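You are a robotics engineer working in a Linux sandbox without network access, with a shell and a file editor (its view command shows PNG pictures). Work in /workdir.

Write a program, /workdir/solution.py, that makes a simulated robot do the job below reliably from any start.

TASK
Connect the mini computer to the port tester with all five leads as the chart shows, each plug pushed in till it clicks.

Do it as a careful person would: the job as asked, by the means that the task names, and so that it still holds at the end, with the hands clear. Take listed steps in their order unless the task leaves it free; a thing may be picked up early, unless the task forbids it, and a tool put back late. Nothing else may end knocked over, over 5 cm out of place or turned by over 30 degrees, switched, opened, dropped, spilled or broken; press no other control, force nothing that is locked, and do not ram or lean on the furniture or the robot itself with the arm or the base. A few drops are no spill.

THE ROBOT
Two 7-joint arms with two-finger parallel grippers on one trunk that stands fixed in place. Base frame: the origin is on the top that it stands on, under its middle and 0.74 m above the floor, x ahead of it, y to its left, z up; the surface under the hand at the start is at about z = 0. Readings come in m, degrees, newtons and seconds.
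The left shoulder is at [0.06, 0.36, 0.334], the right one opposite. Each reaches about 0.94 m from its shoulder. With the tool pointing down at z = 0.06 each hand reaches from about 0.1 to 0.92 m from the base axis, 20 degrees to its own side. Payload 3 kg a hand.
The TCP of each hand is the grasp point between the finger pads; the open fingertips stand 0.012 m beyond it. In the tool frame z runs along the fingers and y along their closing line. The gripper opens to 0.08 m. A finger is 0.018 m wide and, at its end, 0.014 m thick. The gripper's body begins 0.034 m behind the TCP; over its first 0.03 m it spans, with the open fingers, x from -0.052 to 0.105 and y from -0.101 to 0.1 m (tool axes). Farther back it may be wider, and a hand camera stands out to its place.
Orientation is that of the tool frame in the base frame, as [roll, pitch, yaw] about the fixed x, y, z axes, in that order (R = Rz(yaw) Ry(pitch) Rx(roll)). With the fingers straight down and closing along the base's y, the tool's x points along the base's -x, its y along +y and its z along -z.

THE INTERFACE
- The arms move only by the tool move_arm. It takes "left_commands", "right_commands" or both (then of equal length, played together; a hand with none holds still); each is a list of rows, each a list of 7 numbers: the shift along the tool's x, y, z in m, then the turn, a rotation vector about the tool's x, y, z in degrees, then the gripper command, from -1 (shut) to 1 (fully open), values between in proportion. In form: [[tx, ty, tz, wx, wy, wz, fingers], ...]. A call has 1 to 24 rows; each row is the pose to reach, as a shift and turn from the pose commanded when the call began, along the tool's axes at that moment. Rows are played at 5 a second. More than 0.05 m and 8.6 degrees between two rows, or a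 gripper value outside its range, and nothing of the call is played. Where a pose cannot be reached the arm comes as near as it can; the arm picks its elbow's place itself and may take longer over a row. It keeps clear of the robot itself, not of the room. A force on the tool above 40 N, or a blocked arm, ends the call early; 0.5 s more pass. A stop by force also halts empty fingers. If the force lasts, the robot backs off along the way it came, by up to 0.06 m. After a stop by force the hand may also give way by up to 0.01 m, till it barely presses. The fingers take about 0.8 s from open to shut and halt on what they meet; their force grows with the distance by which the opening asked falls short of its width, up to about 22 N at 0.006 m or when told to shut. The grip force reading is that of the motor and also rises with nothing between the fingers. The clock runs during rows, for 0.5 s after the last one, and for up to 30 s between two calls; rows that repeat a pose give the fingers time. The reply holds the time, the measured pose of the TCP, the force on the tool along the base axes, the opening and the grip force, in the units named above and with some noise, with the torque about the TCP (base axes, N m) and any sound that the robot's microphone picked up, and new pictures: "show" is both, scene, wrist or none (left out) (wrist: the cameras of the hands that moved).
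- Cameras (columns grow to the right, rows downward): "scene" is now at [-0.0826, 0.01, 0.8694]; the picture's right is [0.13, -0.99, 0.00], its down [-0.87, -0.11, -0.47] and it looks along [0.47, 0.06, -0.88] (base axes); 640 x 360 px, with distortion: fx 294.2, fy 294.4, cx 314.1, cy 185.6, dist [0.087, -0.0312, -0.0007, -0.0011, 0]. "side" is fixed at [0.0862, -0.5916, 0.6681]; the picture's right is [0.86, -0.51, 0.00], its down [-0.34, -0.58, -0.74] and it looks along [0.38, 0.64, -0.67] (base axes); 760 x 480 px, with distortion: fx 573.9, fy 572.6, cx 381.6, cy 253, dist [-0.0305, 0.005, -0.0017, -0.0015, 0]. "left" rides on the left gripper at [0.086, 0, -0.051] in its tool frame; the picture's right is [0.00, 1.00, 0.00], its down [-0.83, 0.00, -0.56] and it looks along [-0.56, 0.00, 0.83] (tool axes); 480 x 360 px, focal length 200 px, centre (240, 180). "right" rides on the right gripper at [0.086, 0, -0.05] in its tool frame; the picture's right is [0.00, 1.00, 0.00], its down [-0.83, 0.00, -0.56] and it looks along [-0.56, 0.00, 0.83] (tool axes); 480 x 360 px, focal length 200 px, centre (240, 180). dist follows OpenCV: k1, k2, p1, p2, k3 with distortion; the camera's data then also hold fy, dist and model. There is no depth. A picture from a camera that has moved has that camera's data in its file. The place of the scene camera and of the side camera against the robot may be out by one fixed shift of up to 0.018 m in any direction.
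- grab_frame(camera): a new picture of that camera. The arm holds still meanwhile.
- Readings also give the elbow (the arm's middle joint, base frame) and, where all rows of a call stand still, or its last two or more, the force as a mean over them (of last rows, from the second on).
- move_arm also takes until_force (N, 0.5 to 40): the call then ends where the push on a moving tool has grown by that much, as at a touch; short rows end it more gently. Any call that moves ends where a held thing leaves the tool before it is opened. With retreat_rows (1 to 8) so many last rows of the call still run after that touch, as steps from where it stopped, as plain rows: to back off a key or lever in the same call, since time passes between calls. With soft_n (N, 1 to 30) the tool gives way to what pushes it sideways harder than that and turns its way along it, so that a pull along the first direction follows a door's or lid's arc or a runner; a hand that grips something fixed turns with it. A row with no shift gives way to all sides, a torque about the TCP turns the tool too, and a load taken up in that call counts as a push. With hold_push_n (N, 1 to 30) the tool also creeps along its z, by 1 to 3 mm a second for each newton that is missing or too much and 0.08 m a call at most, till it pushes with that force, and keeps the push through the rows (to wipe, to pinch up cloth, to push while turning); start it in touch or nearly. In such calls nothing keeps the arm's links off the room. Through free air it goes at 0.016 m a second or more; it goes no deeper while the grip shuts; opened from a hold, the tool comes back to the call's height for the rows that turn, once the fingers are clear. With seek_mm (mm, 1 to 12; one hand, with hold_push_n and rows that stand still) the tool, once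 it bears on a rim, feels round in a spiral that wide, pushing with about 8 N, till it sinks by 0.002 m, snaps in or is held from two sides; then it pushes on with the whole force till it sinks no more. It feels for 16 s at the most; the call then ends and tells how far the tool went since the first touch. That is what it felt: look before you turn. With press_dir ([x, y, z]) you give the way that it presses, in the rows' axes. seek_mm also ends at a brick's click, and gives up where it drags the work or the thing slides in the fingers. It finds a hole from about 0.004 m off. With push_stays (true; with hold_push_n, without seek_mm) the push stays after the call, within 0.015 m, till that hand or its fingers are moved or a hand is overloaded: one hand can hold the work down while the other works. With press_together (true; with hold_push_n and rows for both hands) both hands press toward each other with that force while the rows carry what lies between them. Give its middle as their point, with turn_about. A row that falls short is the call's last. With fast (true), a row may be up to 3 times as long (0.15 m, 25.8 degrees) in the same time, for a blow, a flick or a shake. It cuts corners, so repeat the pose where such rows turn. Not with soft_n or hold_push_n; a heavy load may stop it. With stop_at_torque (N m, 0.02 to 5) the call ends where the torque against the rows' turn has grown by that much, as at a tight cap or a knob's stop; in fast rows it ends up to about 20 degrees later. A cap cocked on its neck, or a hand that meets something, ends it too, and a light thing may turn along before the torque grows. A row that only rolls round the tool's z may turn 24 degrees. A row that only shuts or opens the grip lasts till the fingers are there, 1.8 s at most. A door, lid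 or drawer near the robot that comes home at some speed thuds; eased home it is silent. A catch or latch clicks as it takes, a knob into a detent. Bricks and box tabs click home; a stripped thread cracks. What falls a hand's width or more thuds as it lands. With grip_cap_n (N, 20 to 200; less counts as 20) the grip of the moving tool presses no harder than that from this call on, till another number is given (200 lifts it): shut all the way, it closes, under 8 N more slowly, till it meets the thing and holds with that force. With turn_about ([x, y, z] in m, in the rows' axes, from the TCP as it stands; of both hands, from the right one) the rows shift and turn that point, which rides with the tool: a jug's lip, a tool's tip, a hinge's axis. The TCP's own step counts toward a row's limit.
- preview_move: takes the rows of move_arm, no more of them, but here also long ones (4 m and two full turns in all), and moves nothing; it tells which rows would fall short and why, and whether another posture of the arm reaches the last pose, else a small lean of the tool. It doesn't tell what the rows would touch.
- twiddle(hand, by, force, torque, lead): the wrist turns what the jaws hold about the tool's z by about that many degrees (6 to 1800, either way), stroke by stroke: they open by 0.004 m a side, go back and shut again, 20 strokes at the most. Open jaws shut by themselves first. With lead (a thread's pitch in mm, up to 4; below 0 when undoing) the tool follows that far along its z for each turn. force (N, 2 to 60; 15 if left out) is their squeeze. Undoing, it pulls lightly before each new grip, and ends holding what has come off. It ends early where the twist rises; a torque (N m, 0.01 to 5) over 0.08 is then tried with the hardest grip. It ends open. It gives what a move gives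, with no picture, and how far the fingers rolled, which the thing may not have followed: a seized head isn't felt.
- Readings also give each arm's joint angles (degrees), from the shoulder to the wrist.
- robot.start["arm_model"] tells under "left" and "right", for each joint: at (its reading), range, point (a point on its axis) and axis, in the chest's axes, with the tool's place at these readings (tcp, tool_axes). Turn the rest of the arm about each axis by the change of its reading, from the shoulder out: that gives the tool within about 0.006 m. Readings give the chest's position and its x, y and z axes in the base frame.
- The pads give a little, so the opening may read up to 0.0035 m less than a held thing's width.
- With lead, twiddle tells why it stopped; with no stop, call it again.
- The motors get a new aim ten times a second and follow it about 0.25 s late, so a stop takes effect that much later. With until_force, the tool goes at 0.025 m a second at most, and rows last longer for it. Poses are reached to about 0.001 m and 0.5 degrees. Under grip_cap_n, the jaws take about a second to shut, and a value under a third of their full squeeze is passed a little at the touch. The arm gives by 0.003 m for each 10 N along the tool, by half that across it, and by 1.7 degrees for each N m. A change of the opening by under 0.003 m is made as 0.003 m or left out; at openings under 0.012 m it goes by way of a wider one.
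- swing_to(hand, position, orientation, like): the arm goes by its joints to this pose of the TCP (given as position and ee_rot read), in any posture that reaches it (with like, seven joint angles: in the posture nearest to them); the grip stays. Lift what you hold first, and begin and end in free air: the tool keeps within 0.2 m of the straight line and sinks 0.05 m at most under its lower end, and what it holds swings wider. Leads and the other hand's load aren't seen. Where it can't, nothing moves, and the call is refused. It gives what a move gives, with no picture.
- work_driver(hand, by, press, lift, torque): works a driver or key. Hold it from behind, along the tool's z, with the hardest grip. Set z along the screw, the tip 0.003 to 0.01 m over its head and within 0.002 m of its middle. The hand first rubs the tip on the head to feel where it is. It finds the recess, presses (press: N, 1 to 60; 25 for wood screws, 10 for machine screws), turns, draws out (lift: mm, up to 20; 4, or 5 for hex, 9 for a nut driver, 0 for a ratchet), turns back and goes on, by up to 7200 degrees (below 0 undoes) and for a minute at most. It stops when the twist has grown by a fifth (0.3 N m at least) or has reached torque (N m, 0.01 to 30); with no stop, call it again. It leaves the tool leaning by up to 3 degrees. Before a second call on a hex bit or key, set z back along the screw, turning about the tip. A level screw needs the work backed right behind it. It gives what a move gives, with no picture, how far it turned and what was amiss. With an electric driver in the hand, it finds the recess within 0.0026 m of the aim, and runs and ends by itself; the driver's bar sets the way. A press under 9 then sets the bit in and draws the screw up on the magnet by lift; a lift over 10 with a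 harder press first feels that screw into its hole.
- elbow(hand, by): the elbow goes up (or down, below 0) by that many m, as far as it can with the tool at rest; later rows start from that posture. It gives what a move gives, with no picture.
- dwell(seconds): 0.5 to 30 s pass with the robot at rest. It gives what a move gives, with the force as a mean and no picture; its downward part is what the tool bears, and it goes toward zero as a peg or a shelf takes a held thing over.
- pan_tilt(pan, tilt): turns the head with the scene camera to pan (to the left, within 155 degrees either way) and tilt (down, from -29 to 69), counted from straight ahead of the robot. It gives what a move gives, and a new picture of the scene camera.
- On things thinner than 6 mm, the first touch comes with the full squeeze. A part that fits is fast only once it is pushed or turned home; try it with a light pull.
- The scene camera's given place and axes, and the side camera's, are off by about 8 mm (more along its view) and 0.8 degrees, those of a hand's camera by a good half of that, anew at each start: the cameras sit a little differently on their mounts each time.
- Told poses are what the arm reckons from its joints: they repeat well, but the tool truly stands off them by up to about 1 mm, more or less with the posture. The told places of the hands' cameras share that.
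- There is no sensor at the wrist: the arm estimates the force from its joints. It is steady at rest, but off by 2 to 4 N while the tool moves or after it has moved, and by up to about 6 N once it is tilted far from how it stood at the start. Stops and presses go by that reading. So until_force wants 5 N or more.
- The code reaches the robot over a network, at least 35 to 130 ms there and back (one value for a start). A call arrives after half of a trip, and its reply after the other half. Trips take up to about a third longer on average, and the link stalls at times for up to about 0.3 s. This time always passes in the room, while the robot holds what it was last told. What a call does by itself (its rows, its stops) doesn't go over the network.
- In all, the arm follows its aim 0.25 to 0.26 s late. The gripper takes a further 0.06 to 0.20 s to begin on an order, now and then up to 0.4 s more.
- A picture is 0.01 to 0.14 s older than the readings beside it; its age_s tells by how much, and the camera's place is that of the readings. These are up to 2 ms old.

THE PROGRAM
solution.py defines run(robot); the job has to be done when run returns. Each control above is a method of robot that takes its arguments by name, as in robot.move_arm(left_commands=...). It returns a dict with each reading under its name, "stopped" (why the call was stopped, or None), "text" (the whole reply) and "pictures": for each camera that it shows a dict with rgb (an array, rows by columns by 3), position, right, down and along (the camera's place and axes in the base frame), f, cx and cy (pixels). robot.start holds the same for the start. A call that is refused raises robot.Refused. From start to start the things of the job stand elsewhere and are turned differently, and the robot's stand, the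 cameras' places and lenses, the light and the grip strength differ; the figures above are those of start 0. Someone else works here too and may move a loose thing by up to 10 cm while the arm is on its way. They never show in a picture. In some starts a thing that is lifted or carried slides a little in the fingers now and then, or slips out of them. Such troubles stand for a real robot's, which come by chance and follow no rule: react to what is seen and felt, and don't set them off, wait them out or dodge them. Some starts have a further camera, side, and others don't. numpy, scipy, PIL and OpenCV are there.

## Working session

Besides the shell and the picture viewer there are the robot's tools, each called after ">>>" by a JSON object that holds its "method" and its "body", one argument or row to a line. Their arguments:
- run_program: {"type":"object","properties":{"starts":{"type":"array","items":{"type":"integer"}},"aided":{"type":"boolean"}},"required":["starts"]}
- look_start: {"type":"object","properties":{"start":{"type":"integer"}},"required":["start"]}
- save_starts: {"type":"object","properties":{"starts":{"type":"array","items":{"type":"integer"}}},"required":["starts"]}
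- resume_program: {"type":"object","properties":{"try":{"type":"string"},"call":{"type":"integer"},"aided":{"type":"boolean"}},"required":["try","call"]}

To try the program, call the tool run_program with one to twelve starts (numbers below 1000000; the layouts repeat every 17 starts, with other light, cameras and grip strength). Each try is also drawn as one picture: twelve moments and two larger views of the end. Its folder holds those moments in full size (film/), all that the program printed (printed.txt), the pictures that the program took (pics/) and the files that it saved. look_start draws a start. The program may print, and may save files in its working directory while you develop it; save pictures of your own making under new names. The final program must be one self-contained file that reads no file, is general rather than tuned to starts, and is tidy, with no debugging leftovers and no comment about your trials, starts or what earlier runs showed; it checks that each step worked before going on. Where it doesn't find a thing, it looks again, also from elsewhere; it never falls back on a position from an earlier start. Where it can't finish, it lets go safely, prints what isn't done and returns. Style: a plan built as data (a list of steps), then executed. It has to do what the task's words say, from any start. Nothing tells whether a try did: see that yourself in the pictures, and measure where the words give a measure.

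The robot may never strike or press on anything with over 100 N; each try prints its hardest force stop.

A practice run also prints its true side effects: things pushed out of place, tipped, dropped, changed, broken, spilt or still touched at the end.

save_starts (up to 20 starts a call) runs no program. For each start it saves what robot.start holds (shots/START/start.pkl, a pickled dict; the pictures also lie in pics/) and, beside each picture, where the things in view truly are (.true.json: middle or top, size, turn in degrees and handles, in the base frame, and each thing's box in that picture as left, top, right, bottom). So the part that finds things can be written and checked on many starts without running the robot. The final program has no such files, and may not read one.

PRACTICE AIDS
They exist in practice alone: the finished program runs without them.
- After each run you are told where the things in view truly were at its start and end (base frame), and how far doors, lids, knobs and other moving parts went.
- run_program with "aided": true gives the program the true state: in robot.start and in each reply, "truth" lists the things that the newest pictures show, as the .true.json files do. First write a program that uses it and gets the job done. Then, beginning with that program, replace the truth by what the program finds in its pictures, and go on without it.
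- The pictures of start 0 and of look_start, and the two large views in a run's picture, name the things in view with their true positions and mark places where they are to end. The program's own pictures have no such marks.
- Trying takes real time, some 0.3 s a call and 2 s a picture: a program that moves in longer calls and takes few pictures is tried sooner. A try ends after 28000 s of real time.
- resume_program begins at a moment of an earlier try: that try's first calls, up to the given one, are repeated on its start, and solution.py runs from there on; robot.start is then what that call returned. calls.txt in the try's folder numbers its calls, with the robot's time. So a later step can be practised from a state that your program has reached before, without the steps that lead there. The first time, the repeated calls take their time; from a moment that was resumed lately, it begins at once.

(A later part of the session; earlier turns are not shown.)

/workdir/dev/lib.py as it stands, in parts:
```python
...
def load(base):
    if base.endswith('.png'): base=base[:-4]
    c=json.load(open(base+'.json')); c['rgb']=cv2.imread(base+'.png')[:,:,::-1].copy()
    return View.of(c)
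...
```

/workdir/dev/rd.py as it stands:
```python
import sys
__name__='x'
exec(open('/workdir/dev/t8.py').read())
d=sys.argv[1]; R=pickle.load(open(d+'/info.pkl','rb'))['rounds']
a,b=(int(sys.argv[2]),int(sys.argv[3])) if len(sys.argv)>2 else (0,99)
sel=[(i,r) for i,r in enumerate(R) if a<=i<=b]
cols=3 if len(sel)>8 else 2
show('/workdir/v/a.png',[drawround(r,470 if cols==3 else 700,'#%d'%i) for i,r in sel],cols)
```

>>> {"method": "run_program", "body": {
  "starts": [51,53,54,55,57,58,59,65],
  "aided": true
}}

```text
start 51: the program ran to its end; ended at 706 s after 399 calls; force stops 1, the hardest at 40 N; side effects: none; picture: runs/009_start51/film.png
truly, at the start (base frame, m): black lead middle [0.362, 0.062, 0.004]; black plug middle [0.394, 0.296, 0.007], turned 14.0 degrees; black plug middle [0.334, -0.181, 0.006], turned -177.0 degrees; blue lead middle [0.265, 0.176, 0.003]; blue plug middle [0.322, 0.432, 0.007], turned -13.0 degrees; blue plug middle [0.207, -0.078, 0.007], turned 169.0 degrees; white lead middle [0.347, 0.109, 0.004]; white plug middle [0.337, 0.365, 0.006], turned 6.0 degrees; white plug middle [0.407, -0.141, 0.007], turned -160.0 degrees; red lead middle [0.369, -0.009, 0.005]; red plug middle [0.401, 0.218, 0.009], turned -57.0 degrees; red plug middle [0.382, -0.259, 0.005], turned 176.0 degrees; green lead middle [0.255, -0.02, 0.002]; green plug middle [0.204, 0.236, 0.005], turned 10.0 degrees; green plug middle [0.303, -0.277, 0.005], turned -169.0 degrees; port tester middle [0.491, -0.062, 0.039], turned -90.0 degrees
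truly, at the end (base frame, m): black lead middle [0.335, 0.081, 0.009]; black plug middle [0.426, 0.234, 0.03], turned -92.0 degrees; black plug middle [0.426, -0.026, 0.03], turned -89.0 degrees; blue lead middle [0.309, 0.049, 0.015]; blue plug middle [0.43, 0.198, 0.03], turned -90.0 degrees; blue plug middle [0.43, -0.098, 0.03], turned -90.0 degrees; white lead middle [0.287, 0.082, 0.012]; white plug middle [0.426, 0.162, 0.03], turned -90.0 degrees; white plug middle [0.426, 0.01, 0.03], turned -89.0 degrees; red lead middle [0.337, 0.003, 0.013]; red plug middle [0.427, 0.126, 0.03], turned -91.0 degrees; red plug middle [0.427, -0.134, 0.03], turned -89.0 degrees; green lead middle [0.291, 0.014, 0.015]; green plug middle [0.43, 0.09, 0.03], turned -90.0 degrees; green plug middle [0.43, -0.062, 0.03], turned -90.0 degrees
#0 c29 white>t [ 406. -138.] h-68 s1.28 sweep 0.012 
#1 c49 red>c [402. 222.] h26 s0.89 sweep 0.005 
#2 c69 black>c [391. 300.] h86 s1.01 shift 0.002 
#3 c84 black>c [389. 317.] h90 s0.98 connect 0.000 
#4 c105 red>t [ 356. -218.] h-65 s1.27 sweep 0.005 
#5 c121 red>c [356. 225.] h10 s1.25 shift 0.003 
Trying again, as the fingers do not hold the plug.
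#6 c134 red>c [358. 213.] h14 s1.28 connect 0.000 
#7 c156 white>t [ 343. -131.] h-64 s1.27 sweep 0.012 
#8 c174 white>t [ 324. -118.] h-37 s1.27 shift 0.003 
#9 c191 white>t [347. -89.] h-18 s1.26 connect 0.000 
#10 c209 black>t [ 301. -161.] h-65 s0.84 shift 0.003 
#11 c224 black>t [ 236. -161.] h-103 s0.82 connect 0.000 
#12 c244 blue>t [208. -72.] h-100 s1.26 connect 0.000 
#13 c266 green>c [204. 228.] h100 s1.28 connect 0.000 
#14 c287 white>c [337. 365.] h84 s1.23 connect 0.000 
#15 c310 red>t [ 326. -245.] h-85 s1.27 shift 0.003 
#16 c328 red>t [ 351. -266.] h-77 s1.26 connect 0.000 
#17 c349 green>t [ 314. -293.] h-76 s1.26 connect 0.000 
#18 c371 blue>c [292. 324.] h76 s1.29 connect 0.000 
All five leads are connected.
real 1060 s {'swing_to': (23, 52), 'move_arm': (266, 883), 'elbow': (41, 36), 'grab_frame': (69, 58)}

start 53: the program ran to its end; ended at 788 s after 441 calls; force stops 1, the hardest at 40 N; side effects: none; picture: runs/009_start53/film.png
truly, at the start (base frame, m): black lead middle [0.318, -0.095, 0.003]; black plug middle [0.344, 0.147, 0.007], turned 7.0 degrees; black plug middle [0.302, -0.34, 0.006], turned -170.0 degrees; blue lead middle [0.241, -0.151, 0.002]; blue plug middle [0.219, 0.11, 0.007], turned 5.0 degrees; blue plug middle [0.263, -0.412, 0.007], turned -174.0 degrees; white lead middle [0.402, -0.071, 0.002]; white plug middle [0.389, 0.192, 0.006], turned 3.0 degrees; white plug middle [0.413, -0.334, 0.006], turned -177.0 degrees; red lead middle [0.265, -0.054, 0.002]; red plug middle [0.262, 0.198, 0.005], turned 0.0 degrees; red plug middle [0.267, -0.307, 0.005], turned -180.0 degrees; green lead middle [0.336, 0.064, 0.005]; green plug middle [0.399, 0.318, 0.005], turned -63.0 degrees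; green plug middle [0.28, -0.191, 0.005], turned -116.0 degrees; wiring chart middle [0.661, -0.05, 0.158], turned -90.0 degrees
truly, at the end (base frame, m): black lead middle [0.327, -0.02, 0.012]; black plug middle [0.426, 0.134, 0.03], turned -89.0 degrees; black plug middle [0.426, -0.126, 0.03], turned -90.0 degrees; blue lead middle [0.309, -0.049, 0.017]; blue plug middle [0.43, 0.098, 0.03], turned -90.0 degrees; blue plug middle [0.43, -0.198, 0.03], turned -90.0 degrees; white lead middle [0.321, -0.037, 0.013]; white plug middle [0.426, 0.062, 0.03], turned -90.0 degrees; white plug middle [0.426, -0.09, 0.03], turned -90.0 degrees; red lead middle [0.306, -0.102, 0.014]; red plug middle [0.427, 0.026, 0.03], turned -90.0 degrees; red plug middle [0.427, -0.234, 0.03], turned -90.0 degrees; green lead middle [0.303, -0.043, 0.018]; green plug middle [0.43, -0.01, 0.03], turned 40.0 degrees; green plug middle [0.43, -0.162, 0.03], turned 67.0 degrees
#0 c27 white>c [391. 189.] h92 s1.29 shift 0.003 
#1 c45 white>t [ 410. -295.] h-84 s1.25 sweep 0.026 
#2 c62 white>t [ 349. -309.] h-87 s1.27 shift 0.002 
#3 c79 black>c [346. 148.] h95 s0.75 sweep 0.014 
#4 c97 black>c [343. 126.] h71 s0.83 sweep 0.013 
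#5 c114 black>c [318. 107.] h56 s0.80 shift 0.003 
#6 c133 black>c [366.  60.] h12 s0.87 shift 0.004 
#7 c151 black>c [390.  51.] h12 s0.90 connect 0.000 
#8 c169 white>c [308. 149.] h62 s1.27 connect 0.000 
#9 c191 black>t [ 295. -296.] h-86 s0.93 sweep 0.007 
#10 c208 black>t [ 298. -279.] h-100 s0.93 connect 0.000 
#11 c229 green>t [ 279. -211.] h-70 s1.27 shift 0.003 
#12 c246 green>t [ 312. -197.] h-61 s1.27 connect 0.000 
#13 c265 red>t [ 268. -303.] h-89 s1.26 shift 0.003 
#14 c282 red>c [262. 164.] h88 s1.28 connect 0.000 
#15 c303 blue>c [221. 103.] h93 s1.27 connect 0.000 
#16 c322 green>c [404. 248.] h56 s1.31 shift 0.003 
#17 c337 green>c [367. 253.] h75 s1.31 connect 0.000 
#18 c361 white>t [ 355. -325.] h-86 s1.26 connect 0.000 
#19 c382 red>t [ 304. -350.] h-86 s1.27 connect 0.000 
#20 c400 blue>t [ 253. -313.] h-79 s1.22 sweep 0.005 
#21 c416 blue>t [ 268. -316.] h-89 s1.28 connect 0.000 
All five leads are connected.
real 1085 s {'swing_to': (16, 35), 'move_arm': (299, 905), 'elbow': (49, 42), 'grab_frame': (77, 68)}

start 54: the program ran to its end; ended at 701 s after 390 calls; force stops 1, the hardest at 40 N; side effects: none; picture: runs/009_start54/film.png
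truly, at the start (base frame, m): black lead middle [0.398, 0.157, 0.004]; black plug middle [0.462, 0.393, 0.006], turned -9.0 degrees; black plug middle [0.345, -0.084, 0.006], turned 163.0 degrees; blue lead middle [0.18, 0.027, 0.002]; blue plug middle [0.164, 0.288, 0.007], turned 3.0 degrees; blue plug middle [0.194, -0.234, 0.007], turned -177.0 degrees; white lead middle [0.405, 0.042, 0.002]; white plug middle [0.382, 0.305, 0.006], turned 1.0 degrees; white plug middle [0.417, -0.222, 0.006], turned -175.0 degrees; red lead middle [0.283, -0.027, 0.002]; red plug middle [0.251, 0.223, 0.005], turned 7.0 degrees; red plug middle [0.311, -0.278, 0.005], turned -173.0 degrees; green lead middle [0.362, 0.158, 0.002]; green plug middle [0.329, 0.414, 0.005], turned 8.0 degrees; green plug middle [0.398, -0.096, 0.005], turned 179.0 degrees; wiring chart middle [0.664, 0.021, 0.158], turned -89.0 degrees
truly, at the end (base frame, m): black lead middle [0.306, 0.097, 0.015]; black plug middle [0.426, 0.234, 0.03], turned -90.0 degrees; black plug middle [0.427, -0.026, 0.03], turned -90.0 degrees; blue lead middle [0.311, 0.056, 0.016]; blue plug middle [0.43, 0.198, 0.03], turned -90.0 degrees; blue plug middle [0.43, -0.098, 0.03], turned -90.0 degrees; white lead middle [0.288, 0.072, 0.014]; white plug middle [0.426, 0.162, 0.03], turned -90.0 degrees; white plug middle [0.426, 0.01, 0.03], turned -90.0 degrees; red lead middle [0.308, -0.015, 0.016]; red plug middle [0.427, 0.126, 0.03], turned -90.0 degrees; red plug middle [0.427, -0.134, 0.031], turned -90.0 degrees; green lead middle [0.307, 0.055, 0.013]; green plug middle [0.43, 0.09, 0.03], turned -90.0 degrees; green plug middle [0.43, -0.062, 0.03], turned -90.0 degrees
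#0 c29 white>t [ 416. -219.] h-84 s1.27 shift 0.003 
#1 c47 green>t [398. -90.] h-86 s1.24 sweep 0.015 
#2 c66 white>c [384. 232.] h72 s1.26 sweep 0.015 
#3 c83 green>t [ 336. -112.] h-72 s1.29 tow 0.009 
#4 c101 green>t [342.   0.] h-57 s1.29 connect 0.000 
#5 c123 white>c [322. 221.] h62 s1.24 shift 0.004 
#6 c140 white>c [373. 166.] h7 s1.26 connect 0.000 
#7 c160 black>t [ 305. -105.] h-79 s0.89 shift 0.003 
#8 c178 red>c [250. 219.] h88 s1.28 connect 0.000 
#9 c200 black>t [ 238. -106.] h-119 s0.98 connect 0.000 
#10 c217 blue>c [163. 282.] h94 s1.21 sweep 0.006 
Trying again, as swing_to was refused: it found no way there; nothing moved.
#11 c227 blue>c [162. 282.] h94 s1.21 tow 0.008 
#12 c247 blue>c [186. 219.] h90 s1.28 connect 0.000 
#13 c268 blue>t [ 199. -219.] h-97 s1.29 connect 0.000 
#14 c285 black>c [449. 370.] h52 s0.94 shift 0.016 other
#15 c302 black>c [391. 274.] h-5 s0.92 connect 0.000 
#16 c322 white>t [ 383. -271.] h-64 s1.27 connect 0.000 
#17 c345 green>c [334. 380.] h75 s1.30 connect 0.000 
#18 c367 red>t [ 309. -267.] h-73 s1.27 connect 0.000 
All five leads are connected.
real 1031 s {'swing_to': (31, 68), 'move_arm': (260, 841), 'elbow': (33, 33), 'grab_frame': (66, 57)}

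start 55: the program ran to its end; ended at 870 s after 493 calls; force stops 1, the hardest at 40 N; side effects: none; picture: runs/009_start55/film.png
truly, at the start (base frame, m): black lead middle [0.389, 0.036, 0.004]; black plug middle [0.344, 0.283, 0.006], turned 6.0 degrees; black plug middle [0.438, -0.21, 0.006], turned -168.0 degrees; blue lead middle [0.187, 0.113, 0.002]; blue plug middle [0.209, 0.374, 0.007], turned -5.0 degrees; blue plug middle [0.161, -0.147, 0.007], turned 175.0 degrees; white lead middle [0.378, 0.162, 0.003]; white plug middle [0.385, 0.424, 0.006], turned -2.0 degrees; white plug middle [0.37, -0.1, 0.006], turned 179.0 degrees; red lead middle [0.292, -0.022, 0.002]; red plug middle [0.263, 0.228, 0.005], turned 6.0 degrees; red plug middle [0.315, -0.273, 0.005], turned -174.0 degrees; green lead middle [0.268, 0.07, 0.003]; green plug middle [0.303, 0.326, 0.005], turned -6.0 degrees; green plug middle [0.244, -0.188, 0.005], turned 174.0 degrees; wiring chart middle [0.662, 0.124, 0.158], turned -89.0 degrees
truly, at the end (base frame, m): black lead middle [0.305, 0.152, 0.011]; black plug middle [0.427, 0.284, 0.03], turned -89.0 degrees; black plug middle [0.427, 0.024, 0.03], turned -90.0 degrees; blue lead middle [0.31, 0.101, 0.015]; blue plug middle [0.43, 0.248, 0.03], turned -90.0 degrees; blue plug middle [0.43, -0.048, 0.03], turned -91.0 degrees; white lead middle [0.311, 0.161, 0.014]; white plug middle [0.426, 0.212, 0.031], turned -90.0 degrees; white plug middle [0.426, 0.06, 0.03], turned -89.0 degrees; red lead middle [0.306, 0.043, 0.015]; red plug middle [0.427, 0.176, 0.03], turned -89.0 degrees; red plug middle [0.427, -0.084, 0.03], turned -90.0 degrees; green lead middle [0.291, 0.063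, 0.015]; green plug middle [0.43, 0.14, 0.03], turned -90.0 degrees; green plug middle [0.43, -0.012, 0.03], turned -90.0 degrees
#0 c30 white>t [372. -96.] h-90 s1.25 sweep 0.011 
#1 c49 black>c [345. 278.] h95 s1.02 sweep 0.010 
#2 c67 white>c [377. 364.] h66 s1.25 sweep 0.005 
#3 c81 black>c [307. 251.] h60 s0.98 shift 0.003 
#4 c96 black>c [355. 195.] h16 s0.95 connect 0.000 
#5 c116 black>t [ 400. -134.] h-61 s0.92 sweep 0.007 
#6 c133 black>t [ 320. -152.] h-75 s1.00 shift 0.004 
#7 c153 black>t [ 353. -119.] h-44 s0.88 tow 0.007 
#8 c174 black>t [341. -72.] h-34 s0.84 connect 0.000 
#9 c194 green>c [302. 320.] h73 s1.30 connect 0.000 
#10 c216 white>t [ 289. -121.] h-77 s1.25 shift 0.003 
#11 c233 white>t [332. -93.] h-47 s1.27 connect 0.000 
#12 c256 red>c [262. 221.] h73 s1.29 shift 0.003 
#13 c273 red>c [319. 209.] h52 s1.26 shift 0.005 
#14 c290 red>c [281. 296.] h80 s1.29 connect 0.000 
#15 c308 blue>c [209. 368.] h85 s1.24 sweep 0.007 
#16 c328 blue>c [274. 362.] h86 s1.28 connect 0.000 
#17 c348 blue>t [ 162. -135.] h-94 s1.27 connect 0.000 
#18 c370 white>c [359. 411.] h82 s1.24 sweep 0.007 
#19 c387 white>c [320. 412.] h100 s1.25 tow 0.007 
#20 c405 white>c [329. 389.] h113 s1.26 sweep 0.009 
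#21 c422 white>c [321. 400.] h108 s1.26 connect 0.000 
#22 c444 red>t [ 299. -206.] h-85 s1.25 connect 0.000 
#23 c463 green>t [ 244. -182.] h-84 s1.26 connect 0.000 
All five leads are connected.
real 1232 s {'swing_to': (29, 75), 'move_arm': (327, 1003), 'elbow': (54, 49), 'grab_frame': (83, 66)}

start 57: the program ran to its end; ended at 905 s after 507 calls; force stops 0; side effects: none; picture: runs/009_start57/film.png
truly, at the start (base frame, m): black lead middle [0.388, 0.051, 0.002]; black plug middle [0.334, 0.297, 0.006], turned 12.0 degrees; black plug middle [0.439, -0.195, 0.006], turned -168.0 degrees; blue lead middle [0.246, 0.092, 0.002]; blue plug middle [0.224, 0.352, 0.007], turned 5.0 degrees; blue plug middle [0.266, -0.169, 0.007], turned -175.0 degrees; white lead middle [0.402, 0.153, 0.003]; white plug middle [0.393, 0.416, 0.006], turned 2.0 degrees; white plug middle [0.408, -0.111, 0.006], turned -177.0 degrees; red lead middle [0.207, 0.023, 0.002]; red plug middle [0.195, 0.275, 0.005], turned 2.0 degrees; red plug middle [0.217, -0.229, 0.005], turned -178.0 degrees; green lead middle [0.276, 0.185, 0.002]; green plug middle [0.272, 0.446, 0.005], turned 0.0 degrees; green plug middle [0.276, -0.076, 0.005], turned -180.0 degrees; port tester middle [0.491, 0.038, 0.039], turned -90.0 degrees
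truly, at the end (base frame, m): black lead middle [0.312, 0.188, 0.014]; black plug middle [0.426, 0.334, 0.029], turned -90.0 degrees; black plug middle [0.426, 0.074, 0.03], turned -90.0 degrees; blue lead middle [0.31, 0.143, 0.014]; blue plug middle [0.43, 0.298, 0.03], turned -91.0 degrees; blue plug middle [0.43, 0.002, 0.03], turned -90.0 degrees; white lead middle [0.371, 0.185, 0.012]; white plug middle [0.426, 0.262, 0.03], turned -90.0 degrees; white plug middle [0.426, 0.109, 0.03], turned -89.0 degrees; red lead middle [0.311, 0.078, 0.015]; red plug middle [0.427, 0.225, 0.03], turned -88.0 degrees; red plug middle [0.427, -0.034, 0.03], turned -90.0 degrees; green lead middle [0.318, 0.147, 0.011]; green plug middle [0.43, 0.19, 0.03], turned -90.0 degrees; green plug middle [0.43, 0.038, 0.03], turned -90.0 degrees
#0 c30 white>t [ 408. -108.] h-87 s1.27 shift 0.003 
#1 c44 white>c [394. 397.] h90 s1.22 sweep 0.006 
#2 c61 white>t [ 361. -110.] h-104 s1.25 connect 0.000 
#3 c84 black>c [317. 289.] h110 s0.96 shift 0.006 
#4 c103 black>c [310. 256.] h149 s1.00 connect 0.000 
#5 c125 black>t [410. -89.] h-69 s0.91 sweep 0.007 
#6 c143 black>t [305. -87.] h-77 s0.93 shift 0.004 
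#7 c158 black>t [333. -80.] h-64 s0.90 connect 0.000 
#8 c180 green>t [277. -69.] h-88 s1.26 shift 0.003 
#9 c195 green>t [315. -66.] h-71 s1.25 connect 0.000 
#10 c215 blue>c [224. 346.] h95 s1.25 sweep 0.011 
#11 c232 blue>c [274. 373.] h74 s1.28 connect 0.000 
#12 c252 blue>t [266. -94.] h-132 s1.27 connect 0.000 
#13 c271 red>c [194. 272.] h91 s1.23 sweep 0.006 
#14 c288 red>c [212. 262.] h108 s1.27 connect 0.000 
#15 c306 white>c [322. 436.] h90 s1.22 sweep 0.012 
Trying again, as swing_to was refused: it found no way there; nothing moved.
#16 c316 white>c [322. 436.] h90 s1.23 sweep 0.022 
Trying again, as the fingers came down on something.
#17 c329 white>c [322. 436.] h90 s1.22 sweep 0.018 
Trying again, as the lead resists.
#18 c346 white>c [294. 419.] h77 s1.25 tow 0.011 
#19 c362 white>c [288. 358.] h82 s1.21 shift 0.007 
#20 c375 green>c [269. 466.] h90 s1.24 sweep 0.074 
#21 c391 green>c [320. 442.] h87 s1.24 sweep 0.022 
#22 c402 green>c [268. 428.] h116 s1.23 tow 0.007 
#23 c419 green>c [259. 405.] h129 s1.27 connect 0.000 
#24 c441 red>t [ 214. -189.] h-116 s1.27 connect 0.000 
#25 c463 white>c [348. 395.] h64 s1.24 tow 0.009 
#26 c485 white>c [328. 368.] h60 s1.24 connect 0.000 
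All five leads are connected.
real 1277 s {'swing_to': (32, 81), 'move_arm': (344, 1052), 'elbow': (47, 40), 'grab_frame': (84, 66)}

start 58: the program ran to its end; ended at 763 s after 396 calls; force stops 3, the hardest at 40 N; side effects: none; picture: runs/009_start58/film.png
truly, at the start (base frame, m): black lead middle [0.335, -0.043, 0.002]; black plug middle [0.322, 0.208, 0.006], turned 3.0 degrees; black plug middle [0.346, -0.295, 0.006], turned -177.0 degrees; blue lead middle [0.232, -0.027, 0.002]; blue plug middle [0.182, 0.228, 0.007], turned 11.0 degrees; blue plug middle [0.279, -0.282, 0.007], turned -176.0 degrees; white lead middle [0.391, 0.065, 0.003]; white plug middle [0.381, 0.325, 0.006], turned 4.0 degrees; white plug middle [0.405, -0.196, 0.006], turned -177.0 degrees; red lead middle [0.369, 0.147, 0.003]; red plug middle [0.323, 0.395, 0.005], turned 10.0 degrees; red plug middle [0.414, -0.102, 0.005], turned -171.0 degrees; green lead middle [0.255, 0.068, 0.003]; green plug middle [0.274, 0.329, 0.005], turned -3.0 degrees; green plug middle [0.224, -0.191, 0.005], turned 172.0 degrees; port tester middle [0.491, -0.062, 0.039], turned -90.0 degrees
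truly, at the end (base frame, m): black lead middle [0.304, 0.098, 0.014]; black plug middle [0.426, 0.234, 0.03], turned -88.0 degrees; black plug middle [0.427, -0.026, 0.03], turned -90.0 degrees; blue lead middle [0.309, 0.045, 0.016]; blue plug middle [0.43, 0.198, 0.03], turned -89.0 degrees; blue plug middle [0.43, -0.098, 0.03], turned -90.0 degrees; white lead middle [0.291, 0.062, 0.011]; white plug middle [0.426, 0.162, 0.03], turned -90.0 degrees; white plug middle [0.426, 0.01, 0.03], turned -89.0 degrees; red lead middle [0.311, 0.008, 0.011]; red plug middle [0.425, 0.124, 0.03], turned -81.0 degrees; red plug middle [0.421, -0.149, 0.005], turned -142.0 degrees; green lead middle [0.302, 0.045, 0.018]; green plug middle [0.43, 0.09, 0.03], turned -90.0 degrees; green plug middle [0.43, -0.062, 0.03], turned -90.0 degrees
#0 c30 red>t [ 414. -100.] h-80 s1.27 sweep 0.074 
#1 c48 white>t [ 405. -197.] h-75 s1.25 sweep 0.011 
#2 c64 red>t [ 404. -104.] h-45 s1.28 sweep 0.008 
#3 c82 white>c [374. 269.] h75 s1.25 sweep 0.010 
#4 c99 white>c [344. 241.] h43 s1.25 connect 0.000 
#5 c120 red>t [ 335. -146.] h-64 s1.27 tow 0.008 
#6 c141 red>t [337. -78.] h-52 s1.27 connect 0.000 
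#7 c161 red>c [320. 293.] h80 s1.28 connect 0.000 
#8 c182 black>c [279. 194.] h76 s0.91 shift 0.003 
#9 c199 black>c [322. 201.] h56 s0.94 connect 0.000 
#10 c221 black>t [ 300. -186.] h-77 s0.95 sweep 0.016 
Trying again, as the lead resists.
#11 c238 white>t [ 282. -162.] h-30 s1.27 connect 0.000 
#12 c267 black>t [ 243. -126.] h-65 s0.93 shift 0.003 
#13 c282 black>t [ 294. -167.] h-58 s0.96 connect 0.000 
#14 c300 green>t [ 214. -170.] h-68 s1.27 connect 0.000 
#15 c322 blue>c [184. 222.] h101 s1.28 connect 0.000 
#16 c344 blue>t [ 246. -191.] h-71 s1.28 connect 0.000 
Trying again, as swing_to was refused: it found no way there; nothing moved.
#17 c374 green>c [274. 320.] h81 s1.28 connect 0.000 
All five leads are connected.
real 1129 s {'swing_to': (25, 59), 'move_arm': (271, 944), 'elbow': (32, 29), 'grab_frame': (68, 67)}

start 59: the program ran to its end; ended at 1328 s after 750 calls; force stops 1, the hardest at 40 N; side effects: none; picture: runs/009_start59/film.png
truly, at the start (base frame, m): black lead middle [0.326, 0.041, 0.002]; black plug middle [0.319, 0.292, 0.006], turned 1.0 degrees; black plug middle [0.33, -0.211, 0.006], turned -179.0 degrees; blue lead middle [0.365, -0.061, 0.003]; blue plug middle [0.401, 0.191, 0.007], turned 3.0 degrees; blue plug middle [0.319, -0.314, 0.007], turned 170.0 degrees; white lead middle [0.403, -0.054, 0.002]; white plug middle [0.373, 0.207, 0.006], turned 0.0 degrees; white plug middle [0.435, -0.316, 0.006], turned -172.0 degrees; red lead middle [0.263, -0.018, 0.002]; red plug middle [0.261, 0.235, 0.005], turned 0.0 degrees; red plug middle [0.264, -0.27, 0.005], turned -180.0 degrees; green lead middle [0.357, 0.119, 0.002]; green plug middle [0.333, 0.378, 0.005], turned 6.0 degrees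; green plug middle [0.383, -0.14, 0.005], turned -179.0 degrees; port tester middle [0.491, -0.062, 0.039], turned -90.0 degrees
truly, at the end (base frame, m): black lead middle [0.319, 0.133, 0.016]; black plug middle [0.426, 0.234, 0.029], turned -90.0 degrees; black plug middle [0.426, -0.025, 0.03], turned -91.0 degrees; blue lead middle [0.295, -0.065, 0.011]; blue plug middle [0.306, 0.111, 0.007], turned 25.0 degrees; blue plug middle [0.43, -0.097, 0.03], turned -90.0 degrees; white lead middle [0.369, 0.031, 0.023]; white plug middle [0.426, 0.162, 0.03], turned 90.0 degrees; white plug middle [0.426, 0.011, 0.03], turned -91.0 degrees; red lead middle [0.236, 0.013, 0.012]; red plug middle [0.427, 0.126, 0.03], turned -87.0 degrees; red plug middle [0.223, -0.182, 0.005], turned -148.0 degrees; green lead middle [0.333, 0.063, 0.015]; green plug middle [0.43, 0.09, 0.03], turned -90.0 degrees; green plug middle [0.429, -0.061, 0.03], turned -91.0 degrees; mini computer middle [0.492, 0.162, 0.028], turned -90.0 degrees
ep 0.022 
#1 c44 green>t [ 383. -131.] h-83 s1.28 sweep 0.017 
#2 c64 blue>c [327. 188.] h82 s1.30 sweep 0.014 
#3 c83 green>t [ 319. -138.] h-41 s1.29 shift 0.003 
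#4 c98 green>t [353. -91.] h-10 s1.29 shift 0.005 
#5 c115 green>t [ 358. -124.] h-18 s1.29 connect 0.000 
#6 c133 black>t [ 314. -206.] h-67 s0.91 shift 0.003 
#7 c148 black>t [ 361. -136.] h-14 s0.87 connect 0.000 
#8 c168 blue>c [294. 154.] h43 s1.29 sweep 0.019 
#9 c181 blue>c [293. 156.] h40 s1.28 connect 0.020 
Trying again, as the fingers came down on something.
#10 c192 blue>c [292. 156.] h40 s1.28 sweep 0.020 
#11 c208 blue>c [293. 156.] h41 s1.28 shift 0.002 
#12 c224 green>c [269. 263.] h40 s1.29 connect 0.000 
#13 c242 black>c [225. 238.] h49 s0.94 sweep 0.012 
#14 c262 black>c [256. 235.] h63 s0.88 connect 0.000 
#15 c280 red>c [220. 186.] h58 s1.28 sweep 0.005 
#16 c298 red>c [224. 212.] h79 s1.28 connect 0.000 
#17 c318 white>t [ 427. -240.] h-94 s1.25 shift 0.006 other
#18 c338 white>t [ 396. -289.] h-109 s1.25 connect 0.000 
#19 c361 white>c [230. 139.] h85 s1.24 shift 0.003 
#20 c377 white>c [212. 151.] h106 s1.26 shift 0.004 
#21 c395 white>c [185. 159.] h121 s1.27 connect 0.000 
#22 c416 blue>t [ 329. -304.] h-82 s1.29 connect 0.000 
#23 c437 red>t [ 264. -266.] h-80 s1.28 connect 0.000 
#24 c458 blue>c [288. 209.] h105 s1.28 shift 0.005 
#25 c474 blue>c [291. 213.] h104 s1.29 sweep 0.014 
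Trying again, as the fingers came down on something.
#26 c488 blue>c [291. 213.] h104 s1.28 tow 0.014 
Trying again, as the plug is no longer where it was seen.
Trying again, as the plug is no longer where it was seen.
Trying again, as the plug is no longer where it was seen.
Trying again, as the plug is no longer where it was seen.
Trying again, as the plug is no longer where it was seen.
Trying again, as the plug is no longer where it was seen.
Trying again, as the plug is no longer where it was seen.
Trying again, as the plug is no longer where it was seen.
Trying again, as the plug is no longer where it was seen.
Trying again, as the plug is no longer where it was seen.
Trying again, as the plug is no longer where it was seen.
Trying again, as the plug is no longer where it was seen.
BUDGET [('black', 'computer'), ('black', 'tester'), ('blue', 'tester'), ('green', 'computer'), ('green', 'tester'), ('red', 'computer'), ('red', 'tester'), ('white', 'computer'), ('white', 'tester')]
real 1867 s {'swing_to': (30, 74), 'move_arm': (433, 1433), 'elbow': (109, 112), 'grab_frame': (178, 144)}

start 65: the program ran to its end; ended at 1211 s after 682 calls; force stops 2, the hardest at 40 N; side effects: none; picture: runs/009_start65/film.png
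truly, at the start (base frame, m): black lead middle [0.331, -0.063, 0.004]; black plug middle [0.303, 0.186, 0.008], turned 1.0 degrees; black plug middle [0.378, -0.31, 0.006], turned -171.0 degrees; blue lead middle [0.311, 0.151, 0.004]; blue plug middle [0.262, 0.407, 0.007], turned 10.0 degrees; blue plug middle [0.36, -0.104, 0.007], turned -171.0 degrees; white lead middle [0.341, 0.108, 0.003]; white plug middle [0.376, 0.369, 0.006], turned -7.0 degrees; white plug middle [0.311, -0.153, 0.006], turned -177.0 degrees; red lead middle [0.346, -0.07, 0.003]; red plug middle [0.341, 0.181, 0.005], turned 6.0 degrees; red plug middle [0.344, -0.322, 0.005], turned 180.0 degrees; green lead middle [0.281, 0.001, 0.002]; green plug middle [0.338, 0.255, 0.005], turned -12.0 degrees; green plug middle [0.221, -0.253, 0.005], turned 167.0 degrees; wiring chart middle [0.602, 0.019, 0.158], turned -90.0 degrees
truly, at the end (base frame, m): black lead middle [0.258, 0.103, 0.013]; black plug middle [0.377, 0.234, 0.03], turned -90.0 degrees; black plug middle [0.377, -0.026, 0.031], turned -90.0 degrees; blue lead middle [0.265, 0.061, 0.012]; blue plug middle [0.38, 0.198, 0.03], turned -90.0 degrees; blue plug middle [0.38, -0.098, 0.03], turned -90.0 degrees; white lead middle [0.248, 0.045, 0.015]; white plug middle [0.376, 0.162, 0.03], turned -90.0 degrees; white plug middle [0.376, 0.01, 0.03], turned -90.0 degrees; red lead middle [0.3, 0.008, 0.019]; red plug middle [0.377, 0.126, 0.03], turned -90.0 degrees; red plug middle [0.377, -0.133, 0.03], turned -95.0 degrees; green lead middle [0.248, 0.039, 0.016]; green plug middle [0.38, 0.09, 0.03], turned -90.0 degrees; green plug middle [0.38, -0.062, 0.03], turned -90.0 degrees
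.28 connect 0.000 
#7 c156 red>c [262. 175.] h55 s0.91 tow 0.022 other
Trying again, as the fingers came down on something.
#8 c172 red>c [262. 175.] h56 s0.94 sweep 0.019 
Trying again, as the lead resists.
#9 c186 red>c [260. 180.] h72 s1.26 sweep 0.014 
#10 c199 white>c [329. 277.] h50 s1.23 sweep 0.006 
#11 c214 white>c [288. 280.] h20 s1.28 sweep 0.018 
#12 c231 white>c [276. 283.] h14 s1.26 connect 0.000 
#13 c253 white>t [ 226. -137.] h-76 s1.20 shift 0.003 
#14 c270 white>t [ 269. -219.] h-64 s1.28 connect 0.000 
Trying again, as the fingers came down on something.
#15 c283 white>t [ 269. -220.] h-65 s1.28 shift 0.005 
#16 c297 green>c [219. 306.] h48 s1.22 sweep 0.031 
Trying again, as swing_to was refused: it found no way there; nothing moved.
#17 c307 green>c [220. 307.] h48 s1.24 sweep 0.023 
Trying again, as swing_to was refused: it found no way there; nothing moved.
#18 c314 green>c [220. 307.] h48 s1.24 sweep 0.037 
Trying again, as swing_to was refused: it found no way there; nothing moved.
#19 c320 green>c [220. 306.] h48 s1.25 sweep 0.038 
Trying again, as swing_to was refused: it found no way there; nothing moved.
#20 c330 green>t [ 207. -181.] h-73 s1.28 connect 0.000 
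#21 c352 red>c [166. 155.] h94 s1.27 shift 0.004 
#22 c368 red>c [202. 145.] h83 s1.27 connect 0.000 
#23 c386 blue>c [158. 291.] h79 s1.24 tow 0.017 
#24 c404 black>c [198.  49.] h75 s0.91 shift 0.004 
#25 c419 blue>c [194. 189.] h75 s1.27 shift 0.003 
#26 c433 blue>c [206. 195.] h62 s1.27 connect 0.023 
Trying again, as the fingers came down on something.
#27 c444 blue>c [206. 195.] h63 s1.28 shift 0.006 
#28 c459 blue>c [168. 207.] h80 s1.27 connect 0.002 
#29 c478 black>c [148. 153.] h116 s0.97 connect 0.000 
Trying again, as the right arm stopped: stopped in row 5 (right hand): the held thing left the tool; the commanded pose is now the measured one.
#30 c496 black>c [153. 157.] h113 s0.94 shift 0.004 
#31 c515 black>c [148. 175.] h118 s0.99 connect 0.002 
#32 c537 black>t [ 307. -181.] h-67 s0.84 sweep 0.011 
#33 c554 red>t [ 335. -283.] h-48 s1.28 connect 0.000 
#34 c575 black>t [ 283. -183.] h-76 s0.88 shift 0.004 
#35 c591 black>t [ 173. -138.] h-136 s0.96 connect 0.000 
#36 c613 white>t [ 268. -246.] h-70 s1.28 connect 0.002 
#37 c636 green>c [233. 217.] h38 s1.31 tow 0.011 
#38 c657 green>c [165. 145.] h38 s1.28 connect 0.000 
All five leads are connected.
real 1860 s {'swing_to': (43, 102), 'move_arm': (458, 1546), 'elbow': (57, 51), 'grab_frame': (124, 106)}
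```

```bash
cd /workdir; cat > dev/tr.py <<'E'
# track true plug places over a run, sounds and hard stops
import sys,pickle,numpy as np
d=sys.argv[1]; L=pickle.load(open(d+'/log.pkl','rb')); col=sys.argv[2] if len(sys.argv)>2 else None
last=None
for n,name,kw,r in L:
    if r.get('heard') and not col: print(n,name,'heard',r['heard'],{k:v for k,v in kw.items() if k in('seek_mm','until_force','hold_push_n')})
    s=r.get('stopped') or ''
    if s and 'as was asked' not in s and 'sank' not in s: print(n,name,{k:v for k,v in kw.items() if k in('seek_mm','until_force','hold_push_n')},s[:130])
    if col and name=='grab_frame':
        now=[(t['centre'],t['yaw'],t['tilt']) for t in r.get('truth',[]) if t['name']==col+' plug']
        if len(now)==2 and now!=last: print(n,now); last=now
E
for s in 51 53 54 55 65; do echo == $s; python dev/tr.py runs/009_start$s | grep -v "heard snap {'hold_push_n': 27, 'seek_mm': 4}"; done; echo == 58; python dev/tr.py runs/009_start58;  python dev/tr.py runs/009_start58 red | grep '\[' | tail -9; echo == 59; python dev/tr.py runs/009_start59; python dev/tr.py runs/009_start59 red | grep '\[' | tail -6
```

```text
== 51
56 move_arm {'until_force': 6} stopped in row 10 (right hand): the force on the tool passed its limit at 40 N (the readings are from after the stop); the command
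298 move_arm heard snap {'hold_push_n': 30}
== 53
286 move_arm {'until_force': 6} stopped in row 10 (right hand): the force on the tool passed its limit at 40 N (the readings are from after the stop); the command
== 54
71 move_arm {'until_force': 6} stopped in row 10 (right hand): the force on the tool passed its limit at 40 N (the readings are from after the stop); the command
== 55
121 move_arm {'until_force': 6} stopped in row 9 (left hand): the force on the tool passed its limit at 40 N (the readings are from after the stop); the commanded
== 65
67 move_arm {'until_force': 6} stopped in row 9 (right hand): the force on the tool passed its limit at 40 N (the readings are from after the stop); the commande
372 move_arm {'until_force': 6} stopped in row 9 (right hand): the force on the tool passed its limit at 40 N (the readings are from after the stop); the commande
425 move_arm {} stopped in row 5 (right hand): the held thing left the tool; the commanded pose is now the measured one
485 move_arm {} stopped in row 5 (right hand): the held thing left the tool; the commanded pose is now the measured one
== 58
109 move_arm heard snap {'hold_push_n': 27, 'seek_mm': 4}
151 move_arm heard snap {'hold_push_n': 27, 'seek_mm': 4}
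171 move_arm heard snap {'hold_push_n': 27, 'seek_mm': 4}
209 move_arm heard snap {'hold_push_n': 27, 'seek_mm': 4}
225 move_arm {'until_force': 6} stopped in row 9 (left hand): the force on the tool passed its limit at 40 N (the readings are from after the stop); the commanded
228 move_arm heard pop {'until_force': 9}
259 move_arm heard snap {'hold_push_n': 30}
286 move_arm {'until_force': 6} stopped in row 10 (left hand): the force on the tool passed its limit at 40 N (the readings are from after the stop); the commande
292 move_arm heard snap {'hold_push_n': 27, 'seek_mm': 4}
310 move_arm heard snap {'hold_push_n': 27, 'seek_mm': 4}
332 move_arm heard snap {'hold_push_n': 27, 'seek_mm': 4}
354 move_arm heard snap {'hold_push_n': 27, 'seek_mm': 4}
378 move_arm {'until_force': 6} stopped in row 9 (right hand): the force on the tool passed its limit at 40 N (the readings are from after the stop); the commande
384 move_arm heard snap {'hold_push_n': 27, 'seek_mm': 4}
155 [([0.321, 0.297, 0.005], -9.0, 90), ([0.427, -0.135, 0.031], -90.0, 88)]
176 [([0.427, 0.126, 0.031], -90.0, 88), ([0.427, -0.135, 0.03], -89.0, 88)]
193 [([0.427, 0.126, 0.03], -90.0, 88), ([0.427, -0.135, 0.03], -89.0, 89)]
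214 [([0.427, 0.126, 0.03], -90.0, 89), ([0.427, -0.135, 0.03], -90.0, 89)]
234 [([0.425, 0.123, 0.03], -75.0, 91), ([0.37, -0.119, 0.005], -103.0, 90)]
263 [([0.425, 0.123, 0.03], -77.0, 91), ([0.37, -0.119, 0.005], -104.0, 90)]
337 [([0.425, 0.123, 0.03], -78.0, 92), ([0.37, -0.119, 0.005], -105.0, 90)]
359 [([0.425, 0.123, 0.03], -78.0, 92), ([0.419, -0.147, 0.005], -143.0, 90)]
388 [([0.425, 0.124, 0.03], -81.0, 92), ([0.421, -0.149, 0.005], -142.0, 90)]
== 59
125 move_arm heard snap {'hold_push_n': 27, 'seek_mm': 4}
158 move_arm heard snap {'hold_push_n': 27, 'seek_mm': 4}
234 move_arm heard snap {'hold_push_n': 27, 'seek_mm': 4}
272 move_arm heard snap {'hold_push_n': 27, 'seek_mm': 4}
286 move_arm {'until_force': 6} stopped in row 10 (right hand): the force on the tool passed its limit at 40 N (the readings are from after the stop); the command
308 move_arm heard snap {'hold_push_n': 27, 'seek_mm': 4}
348 move_arm heard snap {'hold_push_n': 27, 'seek_mm': 4}
367 move_arm {} stopped in row 6 (right hand): the held thing left the tool; the commanded pose is now the measured one
405 move_arm heard snap {'hold_push_n': 27, 'seek_mm': 4}
426 move_arm heard snap {'hold_push_n': 27, 'seek_mm': 4}
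447 move_arm heard snap {'hold_push_n': 27, 'seek_mm': 4}
464 move_arm {} stopped in row 5 (right hand): the held thing left the tool; the commanded pose is now the measured one
502 move_arm heard pop {}
332 [([0.427, 0.126, 0.03], -90.0, 89), ([0.263, -0.269, 0.005], -169.0, 90)]
371 [([0.427, 0.126, 0.03], -89.0, 89), ([0.263, -0.269, 0.005], -169.0, 90)]
410 [([0.427, 0.126, 0.03], -89.0, 89), ([0.263, -0.269, 0.005], -170.0, 90)]
452 [([0.427, 0.126, 0.03], -89.0, 89), ([0.427, -0.134, 0.031], -90.0, 87)]
468 [([0.427, 0.126, 0.03], -89.0, 90), ([0.427, -0.134, 0.031], -90.0, 88)]
505 [([0.427, 0.126, 0.03], -87.0, 89), ([0.223, -0.182, 0.005], -148.0, 90)]
```

```bash
cd /workdir; python dev/rd.py runs/009_start58 0 17
```

```text
(no output)
```

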